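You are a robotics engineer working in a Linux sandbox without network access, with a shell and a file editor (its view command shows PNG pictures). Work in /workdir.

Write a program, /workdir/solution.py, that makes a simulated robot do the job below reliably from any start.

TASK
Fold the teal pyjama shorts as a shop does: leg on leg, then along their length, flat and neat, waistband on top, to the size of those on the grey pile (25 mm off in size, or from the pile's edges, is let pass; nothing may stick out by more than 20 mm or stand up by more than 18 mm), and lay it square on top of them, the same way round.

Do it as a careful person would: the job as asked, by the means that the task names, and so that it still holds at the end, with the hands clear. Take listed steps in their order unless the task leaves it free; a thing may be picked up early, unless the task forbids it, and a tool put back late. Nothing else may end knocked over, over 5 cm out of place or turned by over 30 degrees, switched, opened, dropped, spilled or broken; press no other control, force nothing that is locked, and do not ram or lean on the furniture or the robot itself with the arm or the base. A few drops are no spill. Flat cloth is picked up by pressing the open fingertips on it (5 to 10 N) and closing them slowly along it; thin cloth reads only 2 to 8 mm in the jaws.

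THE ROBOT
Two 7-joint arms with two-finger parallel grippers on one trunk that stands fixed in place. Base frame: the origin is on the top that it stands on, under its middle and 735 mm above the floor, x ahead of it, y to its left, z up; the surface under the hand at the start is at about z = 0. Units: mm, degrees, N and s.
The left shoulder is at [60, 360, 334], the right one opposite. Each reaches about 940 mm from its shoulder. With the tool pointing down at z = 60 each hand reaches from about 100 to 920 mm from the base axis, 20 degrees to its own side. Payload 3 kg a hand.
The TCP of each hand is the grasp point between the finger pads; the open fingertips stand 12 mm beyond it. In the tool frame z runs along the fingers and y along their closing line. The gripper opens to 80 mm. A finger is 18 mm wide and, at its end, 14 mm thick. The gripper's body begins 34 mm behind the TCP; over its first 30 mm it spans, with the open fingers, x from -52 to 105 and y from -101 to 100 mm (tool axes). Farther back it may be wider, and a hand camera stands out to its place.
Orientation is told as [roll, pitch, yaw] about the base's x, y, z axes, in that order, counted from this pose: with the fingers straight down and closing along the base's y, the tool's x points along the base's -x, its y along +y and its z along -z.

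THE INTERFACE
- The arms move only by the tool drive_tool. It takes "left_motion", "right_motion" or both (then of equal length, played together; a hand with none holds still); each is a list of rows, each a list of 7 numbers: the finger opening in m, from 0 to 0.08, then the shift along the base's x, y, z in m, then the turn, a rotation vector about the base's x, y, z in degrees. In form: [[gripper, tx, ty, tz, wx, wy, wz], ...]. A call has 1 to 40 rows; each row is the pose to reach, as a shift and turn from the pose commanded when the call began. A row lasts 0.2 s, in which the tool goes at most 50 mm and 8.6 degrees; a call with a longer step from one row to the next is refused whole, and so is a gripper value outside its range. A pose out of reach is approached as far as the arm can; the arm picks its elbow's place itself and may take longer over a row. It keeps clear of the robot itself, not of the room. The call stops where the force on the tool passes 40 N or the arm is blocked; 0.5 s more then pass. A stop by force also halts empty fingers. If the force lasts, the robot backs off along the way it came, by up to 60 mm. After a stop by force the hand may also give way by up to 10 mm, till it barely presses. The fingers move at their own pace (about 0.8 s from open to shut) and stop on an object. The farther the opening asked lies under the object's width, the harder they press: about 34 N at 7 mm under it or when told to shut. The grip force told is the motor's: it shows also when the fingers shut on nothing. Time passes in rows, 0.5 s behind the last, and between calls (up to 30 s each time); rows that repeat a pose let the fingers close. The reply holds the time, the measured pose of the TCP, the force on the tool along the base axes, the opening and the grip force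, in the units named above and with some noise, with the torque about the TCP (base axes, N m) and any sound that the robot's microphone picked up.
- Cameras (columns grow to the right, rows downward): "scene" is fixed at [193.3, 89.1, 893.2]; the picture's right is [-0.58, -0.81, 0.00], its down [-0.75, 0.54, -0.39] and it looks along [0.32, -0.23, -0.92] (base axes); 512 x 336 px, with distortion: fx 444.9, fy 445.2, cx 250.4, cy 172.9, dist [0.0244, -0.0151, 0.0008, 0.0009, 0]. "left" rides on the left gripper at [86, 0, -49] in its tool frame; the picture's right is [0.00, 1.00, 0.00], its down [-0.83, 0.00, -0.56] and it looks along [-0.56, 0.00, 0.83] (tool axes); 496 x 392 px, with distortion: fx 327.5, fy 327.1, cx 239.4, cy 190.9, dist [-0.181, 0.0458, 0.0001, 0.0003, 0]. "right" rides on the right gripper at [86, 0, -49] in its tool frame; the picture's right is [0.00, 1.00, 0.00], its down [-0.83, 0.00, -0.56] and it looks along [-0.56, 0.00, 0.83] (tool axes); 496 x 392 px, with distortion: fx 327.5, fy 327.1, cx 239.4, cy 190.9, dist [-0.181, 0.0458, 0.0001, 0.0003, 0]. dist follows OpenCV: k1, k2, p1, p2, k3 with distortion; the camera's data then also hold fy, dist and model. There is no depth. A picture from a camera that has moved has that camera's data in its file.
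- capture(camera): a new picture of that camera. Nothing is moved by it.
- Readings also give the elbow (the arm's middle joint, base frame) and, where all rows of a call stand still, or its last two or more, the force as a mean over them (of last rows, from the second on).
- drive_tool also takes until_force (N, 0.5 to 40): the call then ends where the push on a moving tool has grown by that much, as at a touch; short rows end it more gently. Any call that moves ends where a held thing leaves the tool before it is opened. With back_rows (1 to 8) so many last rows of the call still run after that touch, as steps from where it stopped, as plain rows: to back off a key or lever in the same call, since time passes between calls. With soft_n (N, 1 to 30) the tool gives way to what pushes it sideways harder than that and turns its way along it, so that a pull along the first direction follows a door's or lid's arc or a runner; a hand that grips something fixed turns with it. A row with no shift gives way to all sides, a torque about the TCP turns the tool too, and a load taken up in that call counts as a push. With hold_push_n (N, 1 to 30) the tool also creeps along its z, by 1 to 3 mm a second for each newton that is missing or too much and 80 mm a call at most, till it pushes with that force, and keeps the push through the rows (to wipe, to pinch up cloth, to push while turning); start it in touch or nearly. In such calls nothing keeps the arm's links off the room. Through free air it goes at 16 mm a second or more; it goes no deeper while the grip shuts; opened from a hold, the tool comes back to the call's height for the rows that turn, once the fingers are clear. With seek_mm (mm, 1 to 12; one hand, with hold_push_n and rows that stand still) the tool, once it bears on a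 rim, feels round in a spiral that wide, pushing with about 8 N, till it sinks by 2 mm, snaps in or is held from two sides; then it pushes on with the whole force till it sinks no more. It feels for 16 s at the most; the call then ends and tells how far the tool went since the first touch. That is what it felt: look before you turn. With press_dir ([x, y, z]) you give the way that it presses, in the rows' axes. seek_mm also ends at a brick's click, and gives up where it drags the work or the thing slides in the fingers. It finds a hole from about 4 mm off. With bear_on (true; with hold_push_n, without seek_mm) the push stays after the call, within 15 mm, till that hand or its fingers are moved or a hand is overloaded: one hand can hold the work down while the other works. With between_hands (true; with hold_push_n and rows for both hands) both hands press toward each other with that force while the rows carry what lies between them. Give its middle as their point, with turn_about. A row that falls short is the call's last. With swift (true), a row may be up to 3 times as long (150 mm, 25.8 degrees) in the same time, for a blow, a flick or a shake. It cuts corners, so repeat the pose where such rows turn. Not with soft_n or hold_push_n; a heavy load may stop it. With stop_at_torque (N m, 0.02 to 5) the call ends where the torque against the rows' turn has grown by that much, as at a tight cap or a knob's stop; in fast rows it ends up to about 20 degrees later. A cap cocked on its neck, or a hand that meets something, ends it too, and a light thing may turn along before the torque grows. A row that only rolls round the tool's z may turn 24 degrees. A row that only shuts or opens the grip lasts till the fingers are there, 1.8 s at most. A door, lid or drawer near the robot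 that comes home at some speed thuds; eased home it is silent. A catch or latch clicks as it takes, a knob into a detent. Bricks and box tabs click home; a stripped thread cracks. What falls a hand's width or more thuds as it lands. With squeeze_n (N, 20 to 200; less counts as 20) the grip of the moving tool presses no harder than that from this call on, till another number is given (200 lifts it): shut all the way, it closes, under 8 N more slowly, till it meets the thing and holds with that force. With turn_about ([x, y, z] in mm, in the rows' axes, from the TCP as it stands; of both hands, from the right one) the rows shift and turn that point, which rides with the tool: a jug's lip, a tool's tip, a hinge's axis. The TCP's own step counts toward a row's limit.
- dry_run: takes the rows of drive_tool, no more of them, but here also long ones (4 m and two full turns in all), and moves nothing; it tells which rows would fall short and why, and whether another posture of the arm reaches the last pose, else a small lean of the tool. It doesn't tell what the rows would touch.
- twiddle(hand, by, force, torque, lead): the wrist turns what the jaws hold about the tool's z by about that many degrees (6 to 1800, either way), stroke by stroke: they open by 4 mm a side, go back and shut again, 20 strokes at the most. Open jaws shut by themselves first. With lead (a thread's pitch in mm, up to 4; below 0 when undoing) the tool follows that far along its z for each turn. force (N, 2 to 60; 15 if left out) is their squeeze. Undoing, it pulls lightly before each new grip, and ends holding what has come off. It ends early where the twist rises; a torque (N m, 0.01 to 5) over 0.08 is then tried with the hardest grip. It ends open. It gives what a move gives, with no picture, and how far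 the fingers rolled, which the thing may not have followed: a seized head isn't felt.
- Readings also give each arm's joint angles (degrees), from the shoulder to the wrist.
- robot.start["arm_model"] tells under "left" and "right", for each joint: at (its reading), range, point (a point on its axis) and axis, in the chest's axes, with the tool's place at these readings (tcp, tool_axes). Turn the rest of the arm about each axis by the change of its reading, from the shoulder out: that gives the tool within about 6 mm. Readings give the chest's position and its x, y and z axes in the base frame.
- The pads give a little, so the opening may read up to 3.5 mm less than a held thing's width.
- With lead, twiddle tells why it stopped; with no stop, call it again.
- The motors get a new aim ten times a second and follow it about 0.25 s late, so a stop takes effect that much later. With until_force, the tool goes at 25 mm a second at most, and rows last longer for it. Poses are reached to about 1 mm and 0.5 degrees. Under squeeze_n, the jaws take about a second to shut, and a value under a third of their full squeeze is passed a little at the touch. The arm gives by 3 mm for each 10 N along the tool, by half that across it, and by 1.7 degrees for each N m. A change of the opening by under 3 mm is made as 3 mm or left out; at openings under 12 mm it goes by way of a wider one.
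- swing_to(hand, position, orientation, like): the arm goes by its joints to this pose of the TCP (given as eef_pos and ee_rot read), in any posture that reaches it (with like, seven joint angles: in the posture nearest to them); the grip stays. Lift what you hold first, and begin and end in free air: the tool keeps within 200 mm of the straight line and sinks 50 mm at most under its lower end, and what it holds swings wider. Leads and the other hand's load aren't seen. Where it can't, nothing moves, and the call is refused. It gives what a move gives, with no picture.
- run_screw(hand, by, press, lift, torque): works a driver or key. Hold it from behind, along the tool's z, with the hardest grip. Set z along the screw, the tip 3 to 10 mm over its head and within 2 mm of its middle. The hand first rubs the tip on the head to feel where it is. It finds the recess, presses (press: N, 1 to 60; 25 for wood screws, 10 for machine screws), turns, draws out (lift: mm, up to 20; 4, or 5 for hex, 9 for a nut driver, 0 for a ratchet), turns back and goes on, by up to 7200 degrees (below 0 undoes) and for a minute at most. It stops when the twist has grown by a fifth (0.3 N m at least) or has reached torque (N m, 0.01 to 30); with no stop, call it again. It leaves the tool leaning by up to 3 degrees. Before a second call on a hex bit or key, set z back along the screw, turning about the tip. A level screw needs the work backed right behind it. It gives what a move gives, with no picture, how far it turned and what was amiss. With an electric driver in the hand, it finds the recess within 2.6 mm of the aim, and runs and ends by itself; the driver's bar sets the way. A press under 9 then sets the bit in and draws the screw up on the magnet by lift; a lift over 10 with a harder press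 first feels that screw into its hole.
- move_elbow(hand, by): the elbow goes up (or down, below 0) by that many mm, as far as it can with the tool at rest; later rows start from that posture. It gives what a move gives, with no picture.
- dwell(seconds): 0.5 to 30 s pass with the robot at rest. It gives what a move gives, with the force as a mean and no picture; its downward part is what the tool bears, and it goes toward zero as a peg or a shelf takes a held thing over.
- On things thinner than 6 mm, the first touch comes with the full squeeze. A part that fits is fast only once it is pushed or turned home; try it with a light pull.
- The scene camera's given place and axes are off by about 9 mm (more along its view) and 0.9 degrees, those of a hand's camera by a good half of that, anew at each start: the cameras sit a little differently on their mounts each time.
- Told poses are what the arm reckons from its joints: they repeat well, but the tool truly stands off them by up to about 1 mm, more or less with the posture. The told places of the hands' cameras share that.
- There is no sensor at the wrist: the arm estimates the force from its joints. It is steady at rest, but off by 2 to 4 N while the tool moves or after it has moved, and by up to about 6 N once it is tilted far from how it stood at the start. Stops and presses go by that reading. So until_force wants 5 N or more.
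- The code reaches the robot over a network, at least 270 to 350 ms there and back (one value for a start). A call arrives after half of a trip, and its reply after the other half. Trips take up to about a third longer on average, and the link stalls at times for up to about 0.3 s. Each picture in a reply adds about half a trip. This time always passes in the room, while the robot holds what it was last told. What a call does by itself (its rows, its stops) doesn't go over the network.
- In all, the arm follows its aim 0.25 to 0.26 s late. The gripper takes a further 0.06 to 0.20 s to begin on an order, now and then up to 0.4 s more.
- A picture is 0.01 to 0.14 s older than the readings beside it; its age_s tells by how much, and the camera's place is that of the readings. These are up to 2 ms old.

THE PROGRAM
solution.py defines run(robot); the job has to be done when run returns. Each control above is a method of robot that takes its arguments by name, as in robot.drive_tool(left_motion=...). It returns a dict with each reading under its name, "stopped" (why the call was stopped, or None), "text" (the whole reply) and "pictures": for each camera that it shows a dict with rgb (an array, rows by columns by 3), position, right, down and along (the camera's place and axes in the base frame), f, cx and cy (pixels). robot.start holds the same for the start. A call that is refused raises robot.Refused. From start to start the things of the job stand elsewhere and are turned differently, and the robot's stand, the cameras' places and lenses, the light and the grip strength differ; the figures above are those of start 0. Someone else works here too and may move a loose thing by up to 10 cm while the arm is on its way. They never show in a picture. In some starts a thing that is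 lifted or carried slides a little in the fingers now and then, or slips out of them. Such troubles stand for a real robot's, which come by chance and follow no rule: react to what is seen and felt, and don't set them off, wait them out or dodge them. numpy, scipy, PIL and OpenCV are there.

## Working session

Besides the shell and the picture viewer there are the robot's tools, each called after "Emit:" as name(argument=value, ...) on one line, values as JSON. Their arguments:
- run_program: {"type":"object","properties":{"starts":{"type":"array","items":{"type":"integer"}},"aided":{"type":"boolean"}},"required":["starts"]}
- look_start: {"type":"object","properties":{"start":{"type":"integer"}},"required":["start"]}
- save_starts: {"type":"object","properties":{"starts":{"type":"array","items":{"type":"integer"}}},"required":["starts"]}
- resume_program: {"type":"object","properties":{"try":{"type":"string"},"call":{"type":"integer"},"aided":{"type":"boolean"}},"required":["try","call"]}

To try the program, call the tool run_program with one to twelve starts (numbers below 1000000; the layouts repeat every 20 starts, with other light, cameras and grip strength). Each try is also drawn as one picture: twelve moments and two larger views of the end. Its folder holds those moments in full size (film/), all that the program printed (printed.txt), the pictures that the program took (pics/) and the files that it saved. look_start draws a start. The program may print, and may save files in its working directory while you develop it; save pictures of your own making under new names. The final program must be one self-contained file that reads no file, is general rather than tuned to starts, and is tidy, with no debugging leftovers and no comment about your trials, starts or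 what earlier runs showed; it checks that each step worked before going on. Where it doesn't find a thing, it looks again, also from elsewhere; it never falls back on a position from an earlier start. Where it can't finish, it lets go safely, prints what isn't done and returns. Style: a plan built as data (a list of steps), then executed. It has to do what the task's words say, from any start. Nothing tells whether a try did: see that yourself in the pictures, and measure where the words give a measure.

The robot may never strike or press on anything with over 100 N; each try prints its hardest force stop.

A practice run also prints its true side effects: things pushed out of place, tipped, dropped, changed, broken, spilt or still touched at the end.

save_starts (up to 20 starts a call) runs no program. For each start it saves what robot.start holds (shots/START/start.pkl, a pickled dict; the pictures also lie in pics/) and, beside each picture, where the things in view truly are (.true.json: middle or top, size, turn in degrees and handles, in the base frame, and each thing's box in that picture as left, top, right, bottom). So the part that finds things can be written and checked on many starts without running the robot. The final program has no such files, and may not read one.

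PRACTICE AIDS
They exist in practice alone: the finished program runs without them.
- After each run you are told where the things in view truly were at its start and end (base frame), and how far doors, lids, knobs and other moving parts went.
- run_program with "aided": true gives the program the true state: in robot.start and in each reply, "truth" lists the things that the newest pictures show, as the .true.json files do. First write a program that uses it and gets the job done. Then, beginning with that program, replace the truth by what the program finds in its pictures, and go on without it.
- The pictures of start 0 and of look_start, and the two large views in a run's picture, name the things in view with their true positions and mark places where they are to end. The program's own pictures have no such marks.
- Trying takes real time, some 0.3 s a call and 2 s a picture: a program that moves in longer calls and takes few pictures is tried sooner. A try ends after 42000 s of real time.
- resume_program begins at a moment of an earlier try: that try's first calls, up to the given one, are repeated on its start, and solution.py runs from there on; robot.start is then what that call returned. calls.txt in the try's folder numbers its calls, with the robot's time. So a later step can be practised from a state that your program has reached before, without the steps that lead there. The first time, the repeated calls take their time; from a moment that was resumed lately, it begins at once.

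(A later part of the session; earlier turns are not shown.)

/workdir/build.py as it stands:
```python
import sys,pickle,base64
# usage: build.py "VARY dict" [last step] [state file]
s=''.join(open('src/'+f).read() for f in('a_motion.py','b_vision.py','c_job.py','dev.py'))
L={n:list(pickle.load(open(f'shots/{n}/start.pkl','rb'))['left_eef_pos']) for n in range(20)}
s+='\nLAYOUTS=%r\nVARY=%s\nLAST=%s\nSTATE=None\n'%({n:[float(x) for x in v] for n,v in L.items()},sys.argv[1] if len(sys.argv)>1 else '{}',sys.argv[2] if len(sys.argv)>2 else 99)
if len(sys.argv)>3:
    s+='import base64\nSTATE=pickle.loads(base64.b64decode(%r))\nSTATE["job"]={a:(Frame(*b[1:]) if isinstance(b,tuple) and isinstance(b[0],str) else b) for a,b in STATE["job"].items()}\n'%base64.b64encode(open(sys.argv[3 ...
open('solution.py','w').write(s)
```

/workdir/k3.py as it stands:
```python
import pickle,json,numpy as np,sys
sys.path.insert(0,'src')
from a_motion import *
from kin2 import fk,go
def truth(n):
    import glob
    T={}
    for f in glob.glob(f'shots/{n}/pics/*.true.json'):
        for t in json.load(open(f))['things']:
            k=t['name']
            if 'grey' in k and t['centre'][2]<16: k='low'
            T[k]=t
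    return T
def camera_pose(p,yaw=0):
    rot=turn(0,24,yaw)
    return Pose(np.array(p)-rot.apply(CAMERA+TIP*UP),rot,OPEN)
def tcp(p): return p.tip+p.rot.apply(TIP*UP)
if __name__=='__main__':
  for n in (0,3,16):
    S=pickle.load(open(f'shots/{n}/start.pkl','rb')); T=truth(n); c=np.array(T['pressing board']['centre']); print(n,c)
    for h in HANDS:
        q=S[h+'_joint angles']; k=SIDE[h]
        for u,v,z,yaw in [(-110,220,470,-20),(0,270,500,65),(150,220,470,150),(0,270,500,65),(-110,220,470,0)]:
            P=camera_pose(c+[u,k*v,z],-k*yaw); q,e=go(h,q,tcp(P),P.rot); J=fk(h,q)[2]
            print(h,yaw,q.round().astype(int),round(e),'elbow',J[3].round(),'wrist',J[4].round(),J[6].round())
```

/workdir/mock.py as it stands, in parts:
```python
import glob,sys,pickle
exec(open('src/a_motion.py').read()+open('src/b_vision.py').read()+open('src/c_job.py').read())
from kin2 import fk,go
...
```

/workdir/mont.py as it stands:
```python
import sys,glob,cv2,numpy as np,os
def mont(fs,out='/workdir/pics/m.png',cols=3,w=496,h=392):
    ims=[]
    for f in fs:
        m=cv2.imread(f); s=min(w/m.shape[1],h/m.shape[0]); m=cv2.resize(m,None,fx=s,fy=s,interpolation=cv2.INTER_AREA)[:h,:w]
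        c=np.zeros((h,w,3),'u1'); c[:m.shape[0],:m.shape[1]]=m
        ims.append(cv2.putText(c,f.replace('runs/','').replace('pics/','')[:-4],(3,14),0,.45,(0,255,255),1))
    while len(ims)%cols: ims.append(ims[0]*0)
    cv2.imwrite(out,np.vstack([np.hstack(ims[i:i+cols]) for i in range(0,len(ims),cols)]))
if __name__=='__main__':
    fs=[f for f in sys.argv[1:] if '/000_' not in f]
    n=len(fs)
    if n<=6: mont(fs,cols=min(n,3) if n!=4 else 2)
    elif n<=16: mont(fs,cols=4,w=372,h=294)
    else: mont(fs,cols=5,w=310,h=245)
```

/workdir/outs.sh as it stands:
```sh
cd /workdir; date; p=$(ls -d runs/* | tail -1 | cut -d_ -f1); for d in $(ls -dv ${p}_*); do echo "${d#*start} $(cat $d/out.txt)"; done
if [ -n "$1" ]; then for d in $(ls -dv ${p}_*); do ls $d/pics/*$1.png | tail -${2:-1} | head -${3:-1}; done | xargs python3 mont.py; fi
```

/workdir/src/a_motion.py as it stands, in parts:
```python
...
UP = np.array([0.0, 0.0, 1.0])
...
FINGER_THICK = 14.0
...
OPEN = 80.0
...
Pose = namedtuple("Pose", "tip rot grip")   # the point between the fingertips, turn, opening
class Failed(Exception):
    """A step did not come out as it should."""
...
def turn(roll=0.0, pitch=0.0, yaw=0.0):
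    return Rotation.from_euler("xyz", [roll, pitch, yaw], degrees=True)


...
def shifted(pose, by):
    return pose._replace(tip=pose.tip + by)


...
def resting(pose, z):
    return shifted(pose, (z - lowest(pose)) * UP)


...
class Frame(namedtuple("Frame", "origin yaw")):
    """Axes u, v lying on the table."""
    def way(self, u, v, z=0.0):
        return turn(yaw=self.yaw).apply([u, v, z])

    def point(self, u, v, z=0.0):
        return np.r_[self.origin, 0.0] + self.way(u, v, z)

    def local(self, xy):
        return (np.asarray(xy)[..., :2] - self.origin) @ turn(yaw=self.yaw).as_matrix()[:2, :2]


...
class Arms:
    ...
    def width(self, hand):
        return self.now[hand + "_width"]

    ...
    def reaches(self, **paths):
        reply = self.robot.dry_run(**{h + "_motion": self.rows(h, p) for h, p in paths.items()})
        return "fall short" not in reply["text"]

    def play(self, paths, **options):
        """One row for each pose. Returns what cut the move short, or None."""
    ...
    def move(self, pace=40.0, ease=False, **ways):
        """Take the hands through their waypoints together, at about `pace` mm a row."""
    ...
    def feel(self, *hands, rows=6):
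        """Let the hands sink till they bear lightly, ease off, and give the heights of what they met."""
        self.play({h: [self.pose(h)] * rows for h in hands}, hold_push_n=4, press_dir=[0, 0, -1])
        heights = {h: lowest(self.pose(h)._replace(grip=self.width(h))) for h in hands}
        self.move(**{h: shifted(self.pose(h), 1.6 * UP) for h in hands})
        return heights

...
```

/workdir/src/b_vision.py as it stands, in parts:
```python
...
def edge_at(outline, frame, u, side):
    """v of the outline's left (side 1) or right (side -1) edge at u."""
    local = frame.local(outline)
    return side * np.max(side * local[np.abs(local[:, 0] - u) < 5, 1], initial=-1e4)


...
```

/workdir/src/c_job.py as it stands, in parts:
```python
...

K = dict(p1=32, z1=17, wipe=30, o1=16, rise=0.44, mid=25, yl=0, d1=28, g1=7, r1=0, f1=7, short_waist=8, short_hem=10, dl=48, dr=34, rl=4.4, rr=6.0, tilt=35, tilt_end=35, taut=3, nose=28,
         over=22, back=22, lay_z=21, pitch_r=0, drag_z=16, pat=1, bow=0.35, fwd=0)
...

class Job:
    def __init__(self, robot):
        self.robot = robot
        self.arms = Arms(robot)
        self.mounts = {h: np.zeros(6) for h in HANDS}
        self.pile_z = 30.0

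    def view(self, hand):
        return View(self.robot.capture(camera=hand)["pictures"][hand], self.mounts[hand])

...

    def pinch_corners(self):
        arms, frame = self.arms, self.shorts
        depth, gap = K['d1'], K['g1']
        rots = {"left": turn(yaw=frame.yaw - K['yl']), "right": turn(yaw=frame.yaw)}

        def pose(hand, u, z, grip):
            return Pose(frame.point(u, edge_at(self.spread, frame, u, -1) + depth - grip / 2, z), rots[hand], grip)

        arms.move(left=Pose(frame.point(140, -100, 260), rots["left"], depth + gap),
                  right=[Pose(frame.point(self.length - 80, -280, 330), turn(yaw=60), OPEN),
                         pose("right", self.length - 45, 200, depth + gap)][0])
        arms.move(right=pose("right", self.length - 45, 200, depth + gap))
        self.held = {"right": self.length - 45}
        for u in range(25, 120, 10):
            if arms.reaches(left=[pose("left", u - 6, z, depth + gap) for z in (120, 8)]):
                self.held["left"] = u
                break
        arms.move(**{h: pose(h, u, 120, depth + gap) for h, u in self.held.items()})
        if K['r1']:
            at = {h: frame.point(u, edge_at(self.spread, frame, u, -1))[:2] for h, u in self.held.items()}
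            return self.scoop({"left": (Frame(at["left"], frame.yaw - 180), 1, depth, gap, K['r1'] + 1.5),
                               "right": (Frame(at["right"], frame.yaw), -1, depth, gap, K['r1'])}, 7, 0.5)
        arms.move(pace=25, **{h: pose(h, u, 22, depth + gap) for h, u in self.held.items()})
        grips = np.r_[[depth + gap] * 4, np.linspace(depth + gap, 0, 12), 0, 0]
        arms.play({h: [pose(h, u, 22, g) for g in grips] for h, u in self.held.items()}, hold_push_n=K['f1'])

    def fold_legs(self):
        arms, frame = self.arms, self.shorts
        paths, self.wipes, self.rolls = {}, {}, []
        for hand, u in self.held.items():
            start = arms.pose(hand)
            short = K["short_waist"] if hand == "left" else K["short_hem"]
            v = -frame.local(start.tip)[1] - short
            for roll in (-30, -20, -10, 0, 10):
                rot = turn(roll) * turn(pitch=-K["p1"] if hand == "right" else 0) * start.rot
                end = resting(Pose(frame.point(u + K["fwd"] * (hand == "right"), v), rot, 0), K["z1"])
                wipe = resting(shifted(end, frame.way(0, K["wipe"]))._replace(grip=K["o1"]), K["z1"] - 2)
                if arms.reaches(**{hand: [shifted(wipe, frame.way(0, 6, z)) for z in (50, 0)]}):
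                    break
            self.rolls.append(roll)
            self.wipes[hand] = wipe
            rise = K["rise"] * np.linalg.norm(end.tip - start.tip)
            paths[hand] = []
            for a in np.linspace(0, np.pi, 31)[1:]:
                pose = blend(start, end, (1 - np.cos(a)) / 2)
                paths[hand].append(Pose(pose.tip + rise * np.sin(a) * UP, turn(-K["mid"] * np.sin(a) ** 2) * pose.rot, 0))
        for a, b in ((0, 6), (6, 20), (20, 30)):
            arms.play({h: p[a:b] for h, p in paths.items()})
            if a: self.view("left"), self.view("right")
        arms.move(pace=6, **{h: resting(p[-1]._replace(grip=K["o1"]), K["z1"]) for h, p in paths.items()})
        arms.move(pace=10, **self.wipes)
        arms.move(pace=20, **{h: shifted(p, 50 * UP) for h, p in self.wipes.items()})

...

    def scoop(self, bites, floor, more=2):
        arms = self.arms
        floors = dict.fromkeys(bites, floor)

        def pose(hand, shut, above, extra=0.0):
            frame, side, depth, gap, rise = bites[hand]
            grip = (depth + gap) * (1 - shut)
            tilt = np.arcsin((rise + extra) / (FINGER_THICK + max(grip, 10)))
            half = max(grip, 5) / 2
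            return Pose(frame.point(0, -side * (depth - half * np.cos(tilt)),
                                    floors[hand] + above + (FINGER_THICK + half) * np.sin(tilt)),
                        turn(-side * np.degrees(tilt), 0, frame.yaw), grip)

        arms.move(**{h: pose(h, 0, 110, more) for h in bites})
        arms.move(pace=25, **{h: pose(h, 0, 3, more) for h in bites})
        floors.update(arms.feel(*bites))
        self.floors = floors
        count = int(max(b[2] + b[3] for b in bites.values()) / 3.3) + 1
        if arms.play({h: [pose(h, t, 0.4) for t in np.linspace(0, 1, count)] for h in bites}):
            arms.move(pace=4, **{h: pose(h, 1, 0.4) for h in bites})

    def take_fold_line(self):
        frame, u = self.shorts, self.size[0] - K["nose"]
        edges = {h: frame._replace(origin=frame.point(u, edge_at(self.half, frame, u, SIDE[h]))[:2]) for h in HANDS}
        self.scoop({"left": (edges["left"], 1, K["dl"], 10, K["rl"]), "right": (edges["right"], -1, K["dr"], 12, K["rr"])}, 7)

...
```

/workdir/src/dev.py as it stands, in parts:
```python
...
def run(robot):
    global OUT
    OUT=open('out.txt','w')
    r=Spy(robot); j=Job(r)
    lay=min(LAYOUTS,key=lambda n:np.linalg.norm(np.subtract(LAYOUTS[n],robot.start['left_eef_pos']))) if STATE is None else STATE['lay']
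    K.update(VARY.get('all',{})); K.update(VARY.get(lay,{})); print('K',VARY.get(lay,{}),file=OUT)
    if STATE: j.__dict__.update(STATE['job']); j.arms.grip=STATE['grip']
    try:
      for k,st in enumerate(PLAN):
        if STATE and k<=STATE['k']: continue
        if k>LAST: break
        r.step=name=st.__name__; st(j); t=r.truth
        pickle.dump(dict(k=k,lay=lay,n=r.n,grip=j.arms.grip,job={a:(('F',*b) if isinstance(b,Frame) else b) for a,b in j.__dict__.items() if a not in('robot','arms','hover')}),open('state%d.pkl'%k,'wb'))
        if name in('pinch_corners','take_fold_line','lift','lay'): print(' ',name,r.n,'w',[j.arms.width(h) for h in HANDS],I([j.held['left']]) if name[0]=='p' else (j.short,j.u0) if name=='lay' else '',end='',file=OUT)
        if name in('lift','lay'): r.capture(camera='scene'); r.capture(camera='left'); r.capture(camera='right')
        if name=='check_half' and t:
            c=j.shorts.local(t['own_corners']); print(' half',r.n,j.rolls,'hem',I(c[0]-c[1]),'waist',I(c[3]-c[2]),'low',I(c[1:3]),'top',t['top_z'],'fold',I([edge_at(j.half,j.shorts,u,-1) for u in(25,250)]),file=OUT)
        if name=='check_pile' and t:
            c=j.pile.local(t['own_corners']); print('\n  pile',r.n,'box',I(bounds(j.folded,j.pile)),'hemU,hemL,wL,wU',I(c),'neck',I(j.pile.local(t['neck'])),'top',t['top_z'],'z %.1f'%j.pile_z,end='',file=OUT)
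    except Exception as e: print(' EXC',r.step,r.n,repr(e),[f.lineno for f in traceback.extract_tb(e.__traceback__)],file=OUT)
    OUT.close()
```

```bash
cd /workdir && python3 - <<'E'
s=open('src/c_job.py').read()
i=s.index("    def pinch_corners"); k=s.index("    def fold_legs")
s=s[:i]+'''    def pinch_corners(self):
        arms, frame = self.arms, self.shorts

        def bite(u, yaw, rise):
            edge = frame.point(u, edge_at(self.spread, frame, u, -1))[:2]
            return Bite(Frame(edge, frame.yaw + yaw), 1 if yaw else -1, K["d1"], 7, rise)

        arms.move(left=Pose(frame.point(140, -60, 260), turn(yaw=frame.yaw - 90), OPEN),
                  right=Pose(frame.point(self.length - 80, -280, 330), turn(yaw=60), OPEN))
        choices = [bite(u, yaw, 3.6) for u in range(25, 100, 10) for yaw in (0, -180)]
        waist = next(b for b in choices if arms.reaches(left=[shifted(b.pose(0, z), frame.way(-8, 0)) for z in (120, 7)]))
        bites = {"left": waist, "right": bite(self.length - 45, 0, K["r1"])}
        self.held = {h: frame.local(b.edge.origin)[0] for h, b in bites.items()}
        self.yaws = {h: b.edge.yaw for h, b in bites.items()}
        arms.move(left=arms.pose("left")._replace(rot=waist.pose(0, 0).rot))
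        self.grasp(bites, 7, {"left": 1.2, "right": 1.2})

'''+s[k:]
i=s.index("    def scoop"); k=s.index("    def take_fold_line")
s=s[:i]+'''    def scoop(self, bites, floor):
        arms = self.arms
        arms.move(**{h: b.pose(0, floor + 70) for h, b in bites.items()})
        arms.move(pace=25, **{h: b._replace(rise=1.4 * b.rise).pose(0, floor + 3) for h, b in bites.items()})
        floors = arms.feel(*bites)
        count = int(min(b.depth + b.gap for b in bites.values()) / 3.4) + 1
        paths = {h: [b.pose(t, floors[h] + K["hover"]) for t in np.linspace(0, 1, count)] for h, b in bites.items()}
        if arms.play(paths):
            arms.move(pace=4, **{h: p[-1] for h, p in paths.items()})

    def grasp(self, bites, floor, least):
        arms = self.arms
        for attempt in range(3):
            self.scoop(bites, floor)
            bites = {h: b._replace(depth=b.depth + 4) for h, b in bites.items() if arms.width(h) < least[h]}
            if not bites:
                return
            print(" RETRY", {h: arms.width(h) for h in bites}, file=OUT)
            arms.move(**{h: shifted(arms.pose(h), 5 * UP)._replace(grip=25) for h in bites})
        raise Failed("no cloth")

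'''+s[k:]
s=s.replace('''self.scoop({"left": (edges["left"], 1, K["dl"], 10, K["rl"]), "right": (edges["right"], -1, K["dr"], 12, K["rr"])}, 7)''','''self.grasp({"left": Bite(edges["left"], 1, K["dl"], 8, K["rl"]), "right": Bite(edges["right"], -1, K["dr"], 8 + K["dl"] - K["dr"], K["rr"])}, 7, {"left": 3.2, "right": 3.2})''')
s=s.replace('''class Job:''','''class Bite(namedtuple("Bite", "edge side depth gap rise")):
    """A pinch at a cloth's edge. The inner finger stays `depth` inside it, `rise` over the support;
    the outer one starts `gap` outside, toward `side` of v, and skims the support as it closes."""

    def pose(self, shut, z):
        grip = (self.depth + self.gap) * (1 - shut)
        tilt = np.degrees(np.arcsin(self.rise / (FINGER_THICK + max(grip, 10))))
        pose = Pose(self.edge.point(0, -self.side * (self.depth - max(grip, 5) / 2)),
                    turn(-self.side * tilt, 0, self.edge.yaw), max(grip, 5))
        return resting(pose, z)._replace(grip=grip)


class Job:''')
s=s.replace('''turn(pitch=-K["p1"] if hand == "right" else 0) * start.rot''','''turn(0, -K["p1"] if hand == "right" else 0, self.yaws[hand])''')
s=s.replace("paths, self.wipes, self.rolls","paths, wipes, self.rolls").replace("self.wipes","wipes")
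s=s.replace("short_waist=8, short_hem=10","short_waist=10, short_hem=16, hover=0.4").replace("fwd=0","fwd=7").replace("r1=0,","r1=2.0,").replace("mid=25","mid=0")
s=s.replace('''        for a, b in ((0, 6), (6, 20), (20, 30)):
            arms.play({h: p[a:b] for h, p in paths.items()})
            if a: self.view("left"), self.view("right")
''','''        for a, b in ((0, 2), (2, 30)):
            arms.play({h: p[a:b] for h, p in paths.items()})
''')
open('src/c_job.py','w').write(s)
s=open('src/dev.py').read()
s=s.replace("if name in('lift','lay'): r.capture(camera='scene'); r.capture(camera='left'); r.capture(camera='right')","if name in('take_fold_line','lift','lay'): r.capture(camera='left')")
s=s.replace("'robot','arms','hover'","'robot','arms'")
open('src/dev.py','w').write(s)
E
python3 mock.py "[0]" | sed -n 2,3p; python3 build.py "{0:dict(),3:dict(dl=32,dr=26,tilt=55,tilt_end=45),8:dict(dl=32,dr=26,mid=25),10:dict(dl=26,dr=22,tilt=55,tilt_end=45,mid=25),16:dict(dl=40,dr=26,tilt=55,tilt_end=45,taut=10)}" 9
```

```text
pinch_corners   | l err 0 ey 333 lim j7 36 j6 40 | r err 0 ey 380 lim j4 40 j6 29
fold_legs       | l err 0 ey 315 lim j4 1 j6 -3 | r err 0 ey 323 lim j2 23 j6 30
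```

Emit:
run_program(starts=[0,3,8,10,16], aided=true)

```text
start 0: the program ran to its end; ended at 153 s after 86 calls; force stops 1, the hardest at 40 N; side effects: none; picture: runs/025_start0/film.png
truly, at the start (base frame, mm): teal pyjama shorts middle [464.0, -69.0, 10.0], its own corners (two of the hem, then the upper outer ends) [[696.0, -391.0, 13.0], [708.0, 244.0, 13.0], [227.0, 135.0, 14.0], [219.0, -258.0, 18.0]], the middle of its top edge [222.0, -64.0, 9.0], 100% lying open; pressing board middle [462.0, -69.0, 4.0], turned 89.0 degrees; folded grey shorts middle [507.0, 490.0, 24.0], turned 97.0 degrees; folded grey shorts middle [514.0, 488.0, 8.0], turned 95.0 degrees
truly, at the end (base frame, mm): teal pyjama shorts middle [487.0, 368.0, 38.0], its own corners (two of the hem, then the upper outer ends) [[419.0, 560.0, 34.0], [479.0, 244.0, 9.0], [323.0, 351.0, 23.0], [373.0, 489.0, 44.0]], the middle of its top edge [382.0, 299.0, 64.0], 37% lying open; pressing board middle [462.0, -69.0, 4.0], turned 89.0 degrees

start 3: the program ran to its end; ended at 58 s after 31 calls; force stops 0; side effects: none; picture: runs/025_start3/film.png
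truly, at the start (base frame, mm): teal pyjama shorts middle [416.0, -34.0, 10.0], its own corners (two of the hem, then the upper outer ends) [[656.0, -350.0, 13.0], [652.0, 284.0, 13.0], [173.0, 163.0, 14.0], [176.0, -231.0, 18.0]], the middle of its top edge [174.0, -36.0, 9.0], 100% lying open; pressing board middle [414.0, -34.0, 4.0], turned 90.0 degrees; folded grey shorts middle [467.0, 507.0, 24.0], turned 98.0 degrees; folded grey shorts middle [473.0, 504.0, 8.0], turned 96.0 degrees
truly, at the end (base frame, mm): teal pyjama shorts middle [413.0, 113.0, 13.0], its own corners (two of the hem, then the upper outer ends) [[648.0, 277.0, 18.0], [652.0, 285.0, 9.0], [173.0, 164.0, 11.0], [178.0, 159.0, 40.0]], the middle of its top edge [174.0, -26.0, 21.0], 51% lying open; pressing board middle [414.0, -34.0, 4.0], turned 90.0 degrees; folded grey shorts middle [473.0, 504.0, 8.0], turned 96.0 degrees; folded grey shorts middle [467.0, 507.0, 24.0], turned 98.0 degrees

start 8: the program ran to its end; ended at 60 s after 31 calls; force stops 0; side effects: none; picture: runs/025_start8/film.png
truly, at the start (base frame, mm): teal pyjama shorts middle [431.0, -106.0, 10.0], its own corners (two of the hem, then the upper outer ends) [[663.0, -428.0, 13.0], [676.0, 206.0, 13.0], [194.0, 97.0, 14.0], [187.0, -296.0, 18.0]], the middle of its top edge [190.0, -102.0, 9.0], 100% lying open; folded grey shorts middle [518.0, 451.0, 24.0], turned 89.0 degrees; pressing board middle [430.0, -106.0, 4.0], turned 89.0 degrees; folded grey shorts middle [526.0, 450.0, 8.0], turned 86.0 degrees
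truly, at the end (base frame, mm): teal pyjama shorts middle [433.0, 44.0, 13.0], its own corners (two of the hem, then the upper outer ends) [[662.0, 168.0, 39.0], [676.0, 207.0, 10.0], [194.0, 98.0, 12.0], [203.0, 82.0, 49.0]], the middle of its top edge [190.0, -87.0, 26.0], 50% lying open; pressing board middle [430.0, -106.0, 4.0], turned 89.0 degrees; folded grey shorts middle [526.0, 450.0, 8.0], turned 86.0 degrees; folded grey shorts middle [518.0, 451.0, 24.0], turned 89.0 degrees

start 10: the program ran to its end; ended at 127 s after 69 calls; force stops 2, the hardest at 40 N; side effects: pyjama shorts is still touched; picture: runs/025_start10/film.png
truly, at the start (base frame, mm): teal pyjama shorts middle [469.0, -49.0, 10.0], its own corners (two of the hem, then the upper outer ends) [[707.0, -367.0, 13.0], [708.0, 268.0, 13.0], [228.0, 150.0, 14.0], [228.0, -243.0, 18.0]], the middle of its top edge [227.0, -48.0, 9.0], 100% lying open; pressing board middle [467.0, -49.0, 4.0], turned 90.0 degrees; folded grey shorts middle [504.0, 504.0, 24.0], turned 101.0 degrees
truly, at the end (base frame, mm): teal pyjama shorts middle [477.0, 369.0, 37.0], its own corners (two of the hem, then the upper outer ends) [[404.0, 556.0, 35.0], [478.0, 282.0, 8.0], [323.0, 371.0, 2.0], [336.0, 444.0, 13.0]], the middle of its top edge [367.0, 259.0, 41.0], 34% lying open; folded grey shorts middle [504.0, 504.0, 24.0], turned 101.0 degrees; folded grey shorts middle [510.0, 500.0, 8.0], turned 98.0 degrees; pressing board middle [467.0, -49.0, 4.0], turned 90.0 degrees

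start 16: the program ran to its end; ended at 159 s after 78 calls; force stops 0; side effects: none; picture: runs/025_start16/film.png
truly, at the start (base frame, mm): teal pyjama shorts middle [453.0, -169.0, 10.0], its own corners (two of the hem, then the upper outer ends) [[705.0, -476.0, 13.0], [677.0, 158.0, 13.0], [203.0, 18.0, 14.0], [221.0, -375.0, 18.0]], the middle of its top edge [212.0, -180.0, 9.0], 100% lying open; pressing board middle [451.0, -169.0, 4.0], turned 93.0 degrees; folded grey shorts middle [456.0, 402.0, 24.0], turned 86.0 degrees; folded grey shorts middle [464.0, 397.0, 8.0], turned 83.0 degrees
truly, at the end (base frame, mm): teal pyjama shorts middle [436.0, 311.0, 42.0], its own corners (two of the hem, then the upper outer ends) [[425.0, 537.0, 34.0], [416.0, 173.0, 1.0], [306.0, 302.0, 29.0], [337.0, 428.0, 63.0]], the middle of its top edge [330.0, 250.0, 84.0], 39% lying open; pressing board middle [451.0, -169.0, 4.0], turned 93.0 degrees
```

```bash
cd /workdir && bash outs.sh; p=$(ls -d runs/* | tail -1 | cut -d_ -f1); for k in 7 4 2 1; do for d in $(ls -dv ${p}_*); do ls $d/pics/*left.png | tail -$k | head -1; done; done | xargs python3 mont.py
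```

```text
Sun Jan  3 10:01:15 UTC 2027
0 K {}
  STOP 16 pinch_corners stopped in row 10 (right hand): the held thing left the tool; the comm
 RETRY {'right': 0.0}
  STOP 23 pinch_corners stopped in row 11 (right hand): the held thing left the tool; the comm
 RETRY {'right': 0.0}
  STOP 30 pinch_corners stopped in row 12 (right hand): the held thing left the tool; the comm
  pinch_corners 31 w [7.6, 1.6] 25 half 41 [-30, 10] hem 3,-29 waist 6,-4 low 478,319 -0,199 top 37.0 fold 6,14
  STOP 52 take_fold_line stopped in row 4 (left hand): the force on the tool passed its limit a
  STOP 54 take_fold_line stopped in row 16 (right hand): the held thing left the tool; the comm
  take_fold_line 55 w [3.8, 4.6]   lift 57 w [2.4, 4.6]   lay 61 w [2.4, 4.4] (56, -22)
  pile 70 box -57,-122 265,248 hemU,hemL,wL,wU 57,240 82,-81 -61,43 4,174 neck -8,-16 top 79.0 z 34.4
3 K {'dl': 32, 'dr': 26, 'tilt': 55, 'tilt_end': 45}
  pinch_corners 16 w [9.0, 1.9] 25  REACH 23 check_half 88.2, 370.8, 633.9] left hand out of reach, approached as far as the arm can: row 5 (row 5: joint 5, 6 at its end (1 is 
 EXC check_half 23 Failed('a pose is out of reach') [570, 411, 133]
8 K {'dl': 32, 'dr': 26, 'mid': 25}
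  pinch_corners 16 w [8.8, 2.0] 25  REACH 23 check_half 29.9, 257.9, 636.0] left hand out of reach, approached as far as the arm can: row 12 (row 12: joint 5, 6 at its end (1 i
 EXC check_half 23 Failed('a pose is out of reach') [570, 411, 133]
10 K {'dl': 26, 'dr': 22, 'tilt': 55, 'tilt_end': 45, 'mid': 25}
  pinch_corners 16 w [4.3, 6.5] 25 half 26 [-30, 10] hem -5,-6 waist 2,-2 low 479,318 -1,199 top 37.0 fold 10,18
  STOP 37 take_fold_line stopped in row 5 (right hand): the force on the tool passed its limit 
 RETRY {'left': 2.5}
  take_fold_line 45 w [3.2, 4.0]   lift 47 w [2.5, 3.6]   STOP 51 lay stopped in row 25 (left hand): the force on the tool passed its limit 
 EXC lay 51 Failed('stopped in row 25 (left hand): the force on the tool passed its limit at 40 N (the readings are from after the stop); the commanded pose is now the measured one') [570, 490, 460, 133]
16 K {'dl': 40, 'dr': 26, 'tilt': 55, 'tilt_end': 45, 'taut': 10}
  pinch_corners 16 w [7.7, 1.9] 25 half 26 [-30, 10] hem -1,-18 waist 5,-3 low 478,318 -1,199 top 41.0 fold 10,18
  STOP 39 take_fold_line stopped in row 14 (left hand): the held thing left the tool; the comma
 RETRY {'left': 2.6, 'right': 2.6}
 RETRY {'left': 2.6, 'right': 2.6}
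  take_fold_line 52 w [4.6, 3.8]   lift 55 w [4.2, 2.6]   lay 59 w [3.8, 2.6] (0, -22)
  pile 68 box -30,-87 279,293 hemU,hemL,wL,wU 90,288 115,-75 -6,43 12,171 neck 22,-6 top 86.0 z 49.3
```

View /workdir/pics/m.png

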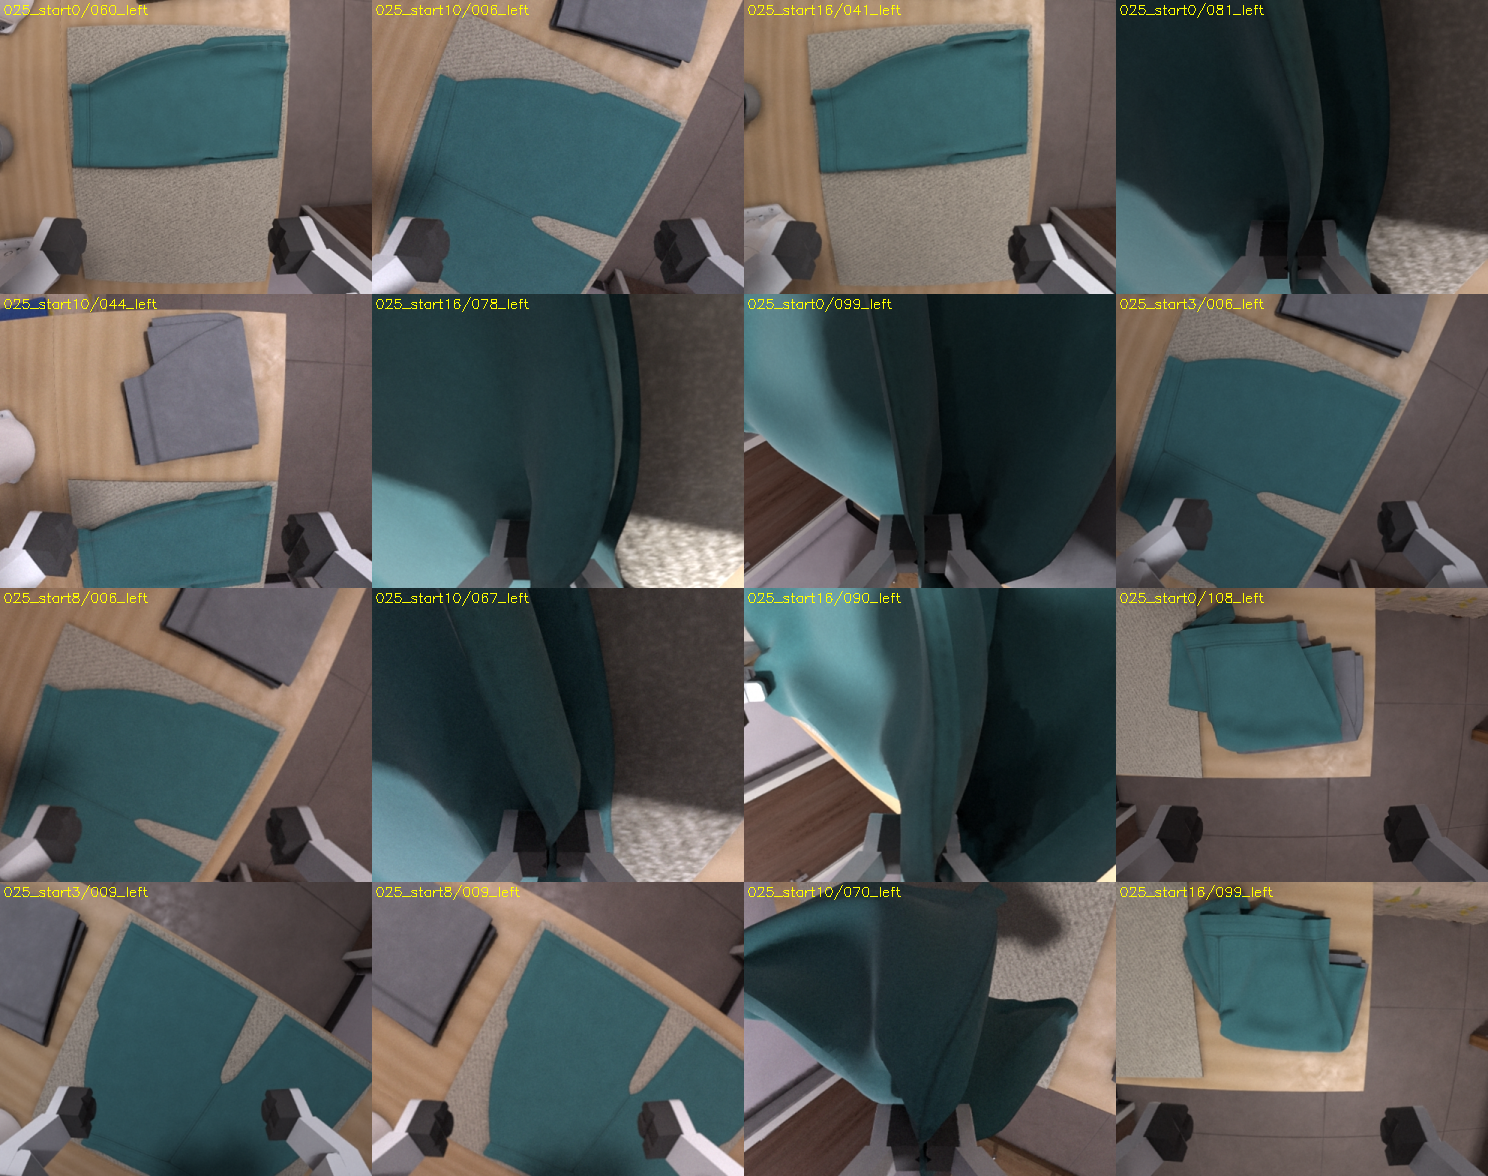

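```bash
cd /workdir && cat > lg.sh <<'E'
# usage: lg.sh rundir pattern [hand l|r]
grep -v -e dry -e ' cap ' $1/log.txt | grep -E "$2" | sed 's/ [a-z_]* drive_tool//; s/stopped in row \([0-9]*\)[^|]*/STOP\1 /' | awk -F'|' -v h=$3 '{print $1 (h!="r"?$2:"") (h!="l"?$3:"")}'
E
sh lg.sh runs/025_start0 '^(14|16|21|23|28|30) ' r; sh lg.sh runs/025_start0 '^(47|52|54) ' l; sh lg.sh runs/025_start16 '^(31|32|37|39|44|46|50|52) ' l; sh lg.sh runs/025_start3 '^(18|19|20|21|23) ' l;  sh lg.sh runs/025_start8 '^(18|19|20|21|23) '
```

```text
14 t 27.2   r 650 -376 21.4 r 3 -0 -1 f 2 0 3 w 35.0 e -328
16 t 31.5 STOP10  r 651 -362 22.3 r 5 0 -1 f 1 -0 2 w 4.0 e -326
21 t 39.6   r 651 -374 21.1 r 3 -0 -1 f 2 -0 3 w 39.0 e -327
23 t 43.6 STOP11  r 651 -358 21.9 r 5 -0 -1 f 2 -2 4 w 3.0 e -328
28 t 51.7   r 652 -372 20.4 r 3 -0 -1 f 0 0 4 w 43.4 e -328
30 t 56.5 STOP12  r 651 -354 21.5 r 5 0 -2 f 2 -1 3 w 3.6 e -329
47 t 98.9   l 516 474 46.4 r 0 0 -0 f 1 2 -0 w 29.8 e 358 
52 t 108.5 STOP4  l 476 194 23.3 r -5 -0 -1 f 0 0 -0 w 56.8 e 271 
54 t 114.2 STOP16  l 477 170 25.0 r -11 -0 -1 f 0 2 3 w 3.6 e 284 
31 t 71.3   l 459 400 67.0 r 0 0 0 f 1 0 1 w 29.6 e 619 
32 t 75.7   l 459 400 61.3 r 0 0 0 f 1 1 3 w 29.6 e 620 
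37 t 85.7   l 440 98 23.1 r -6 -0 3 f 0 0 4 w 47.7 e 463 
39 t 91.2 STOP14  l 442 76 24.7 r -11 -0 2 f 0 0 4 w 3.7 e 463 
44 t 99.1   l 441 94 23.2 r -5 0 2 f -1 1 2 w 51.5 e 457 
46 t 105.0   l 442 73 24.4 r -11 -0 2 f -0 3 4 w 2.6 e 458 
50 t 111.2   l 441 93 23.0 r -5 0 2 f 0 1 3 w 55.7 e 454 
52 t 121.6   l 442 69 24.5 r -11 -0 2 f -0 4 5 w 4.6 e 453 
18 t 45.9   l 201 132 33.9 r -20 -0 0 f 2 1 3 w 8.9 e 237 
19 t 47.8   l 199 131 35.8 r -20 0 1 f 3 -1 2 w 16.5 e 240 
20 t 49.9   l 198 161 33.6 r -20 -0 1 f 1 -2 1 w 15.5 e 249 
21 t 51.3   l 200 162 83.2 r -20 0 0 f 2 0 -0 w 15.5 e 316 
23 t 58.0   l 307 150 176.9 r -9 -4 -31 f -0 -1 0 w 51.5 e 371 
18 t 46.5   l 220 65 34.2 r 30 0 179 f 3 2 2 w 8.8 e 507  r 632 160 36.0 r 11 -32 -7 f 1 -4 3 w 1.9 e -118
19 t 48.8   l 219 64 39.2 r 30 1 179 f 1 3 0 w 16.8 e 505  r 632 161 34.4 r 12 -31 -7 f 1 -2 -1 w 16.3 e -120
20 t 51.0   l 220 94 36.3 r 30 0 179 f 1 2 0 w 15.9 e 526  r 631 190 33.6 r 12 -31 -7 f 2 -4 2 w 16.4 e -113
21 t 52.4   l 220 95 86.8 r 30 0 179 f 1 2 -1 w 15.9 e 514  r 632 190 82.4 r 12 -31 -7 f 2 -1 -3 w 16.3 e -123
23 t 59.9   l 352 74 201.1 r 10 -8 -102 f 2 1 -0 w 60.9 e 258  r 569 -259 342.5 r -0 -0 0 f 1 -1 -0 w 79.9 e -352
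```

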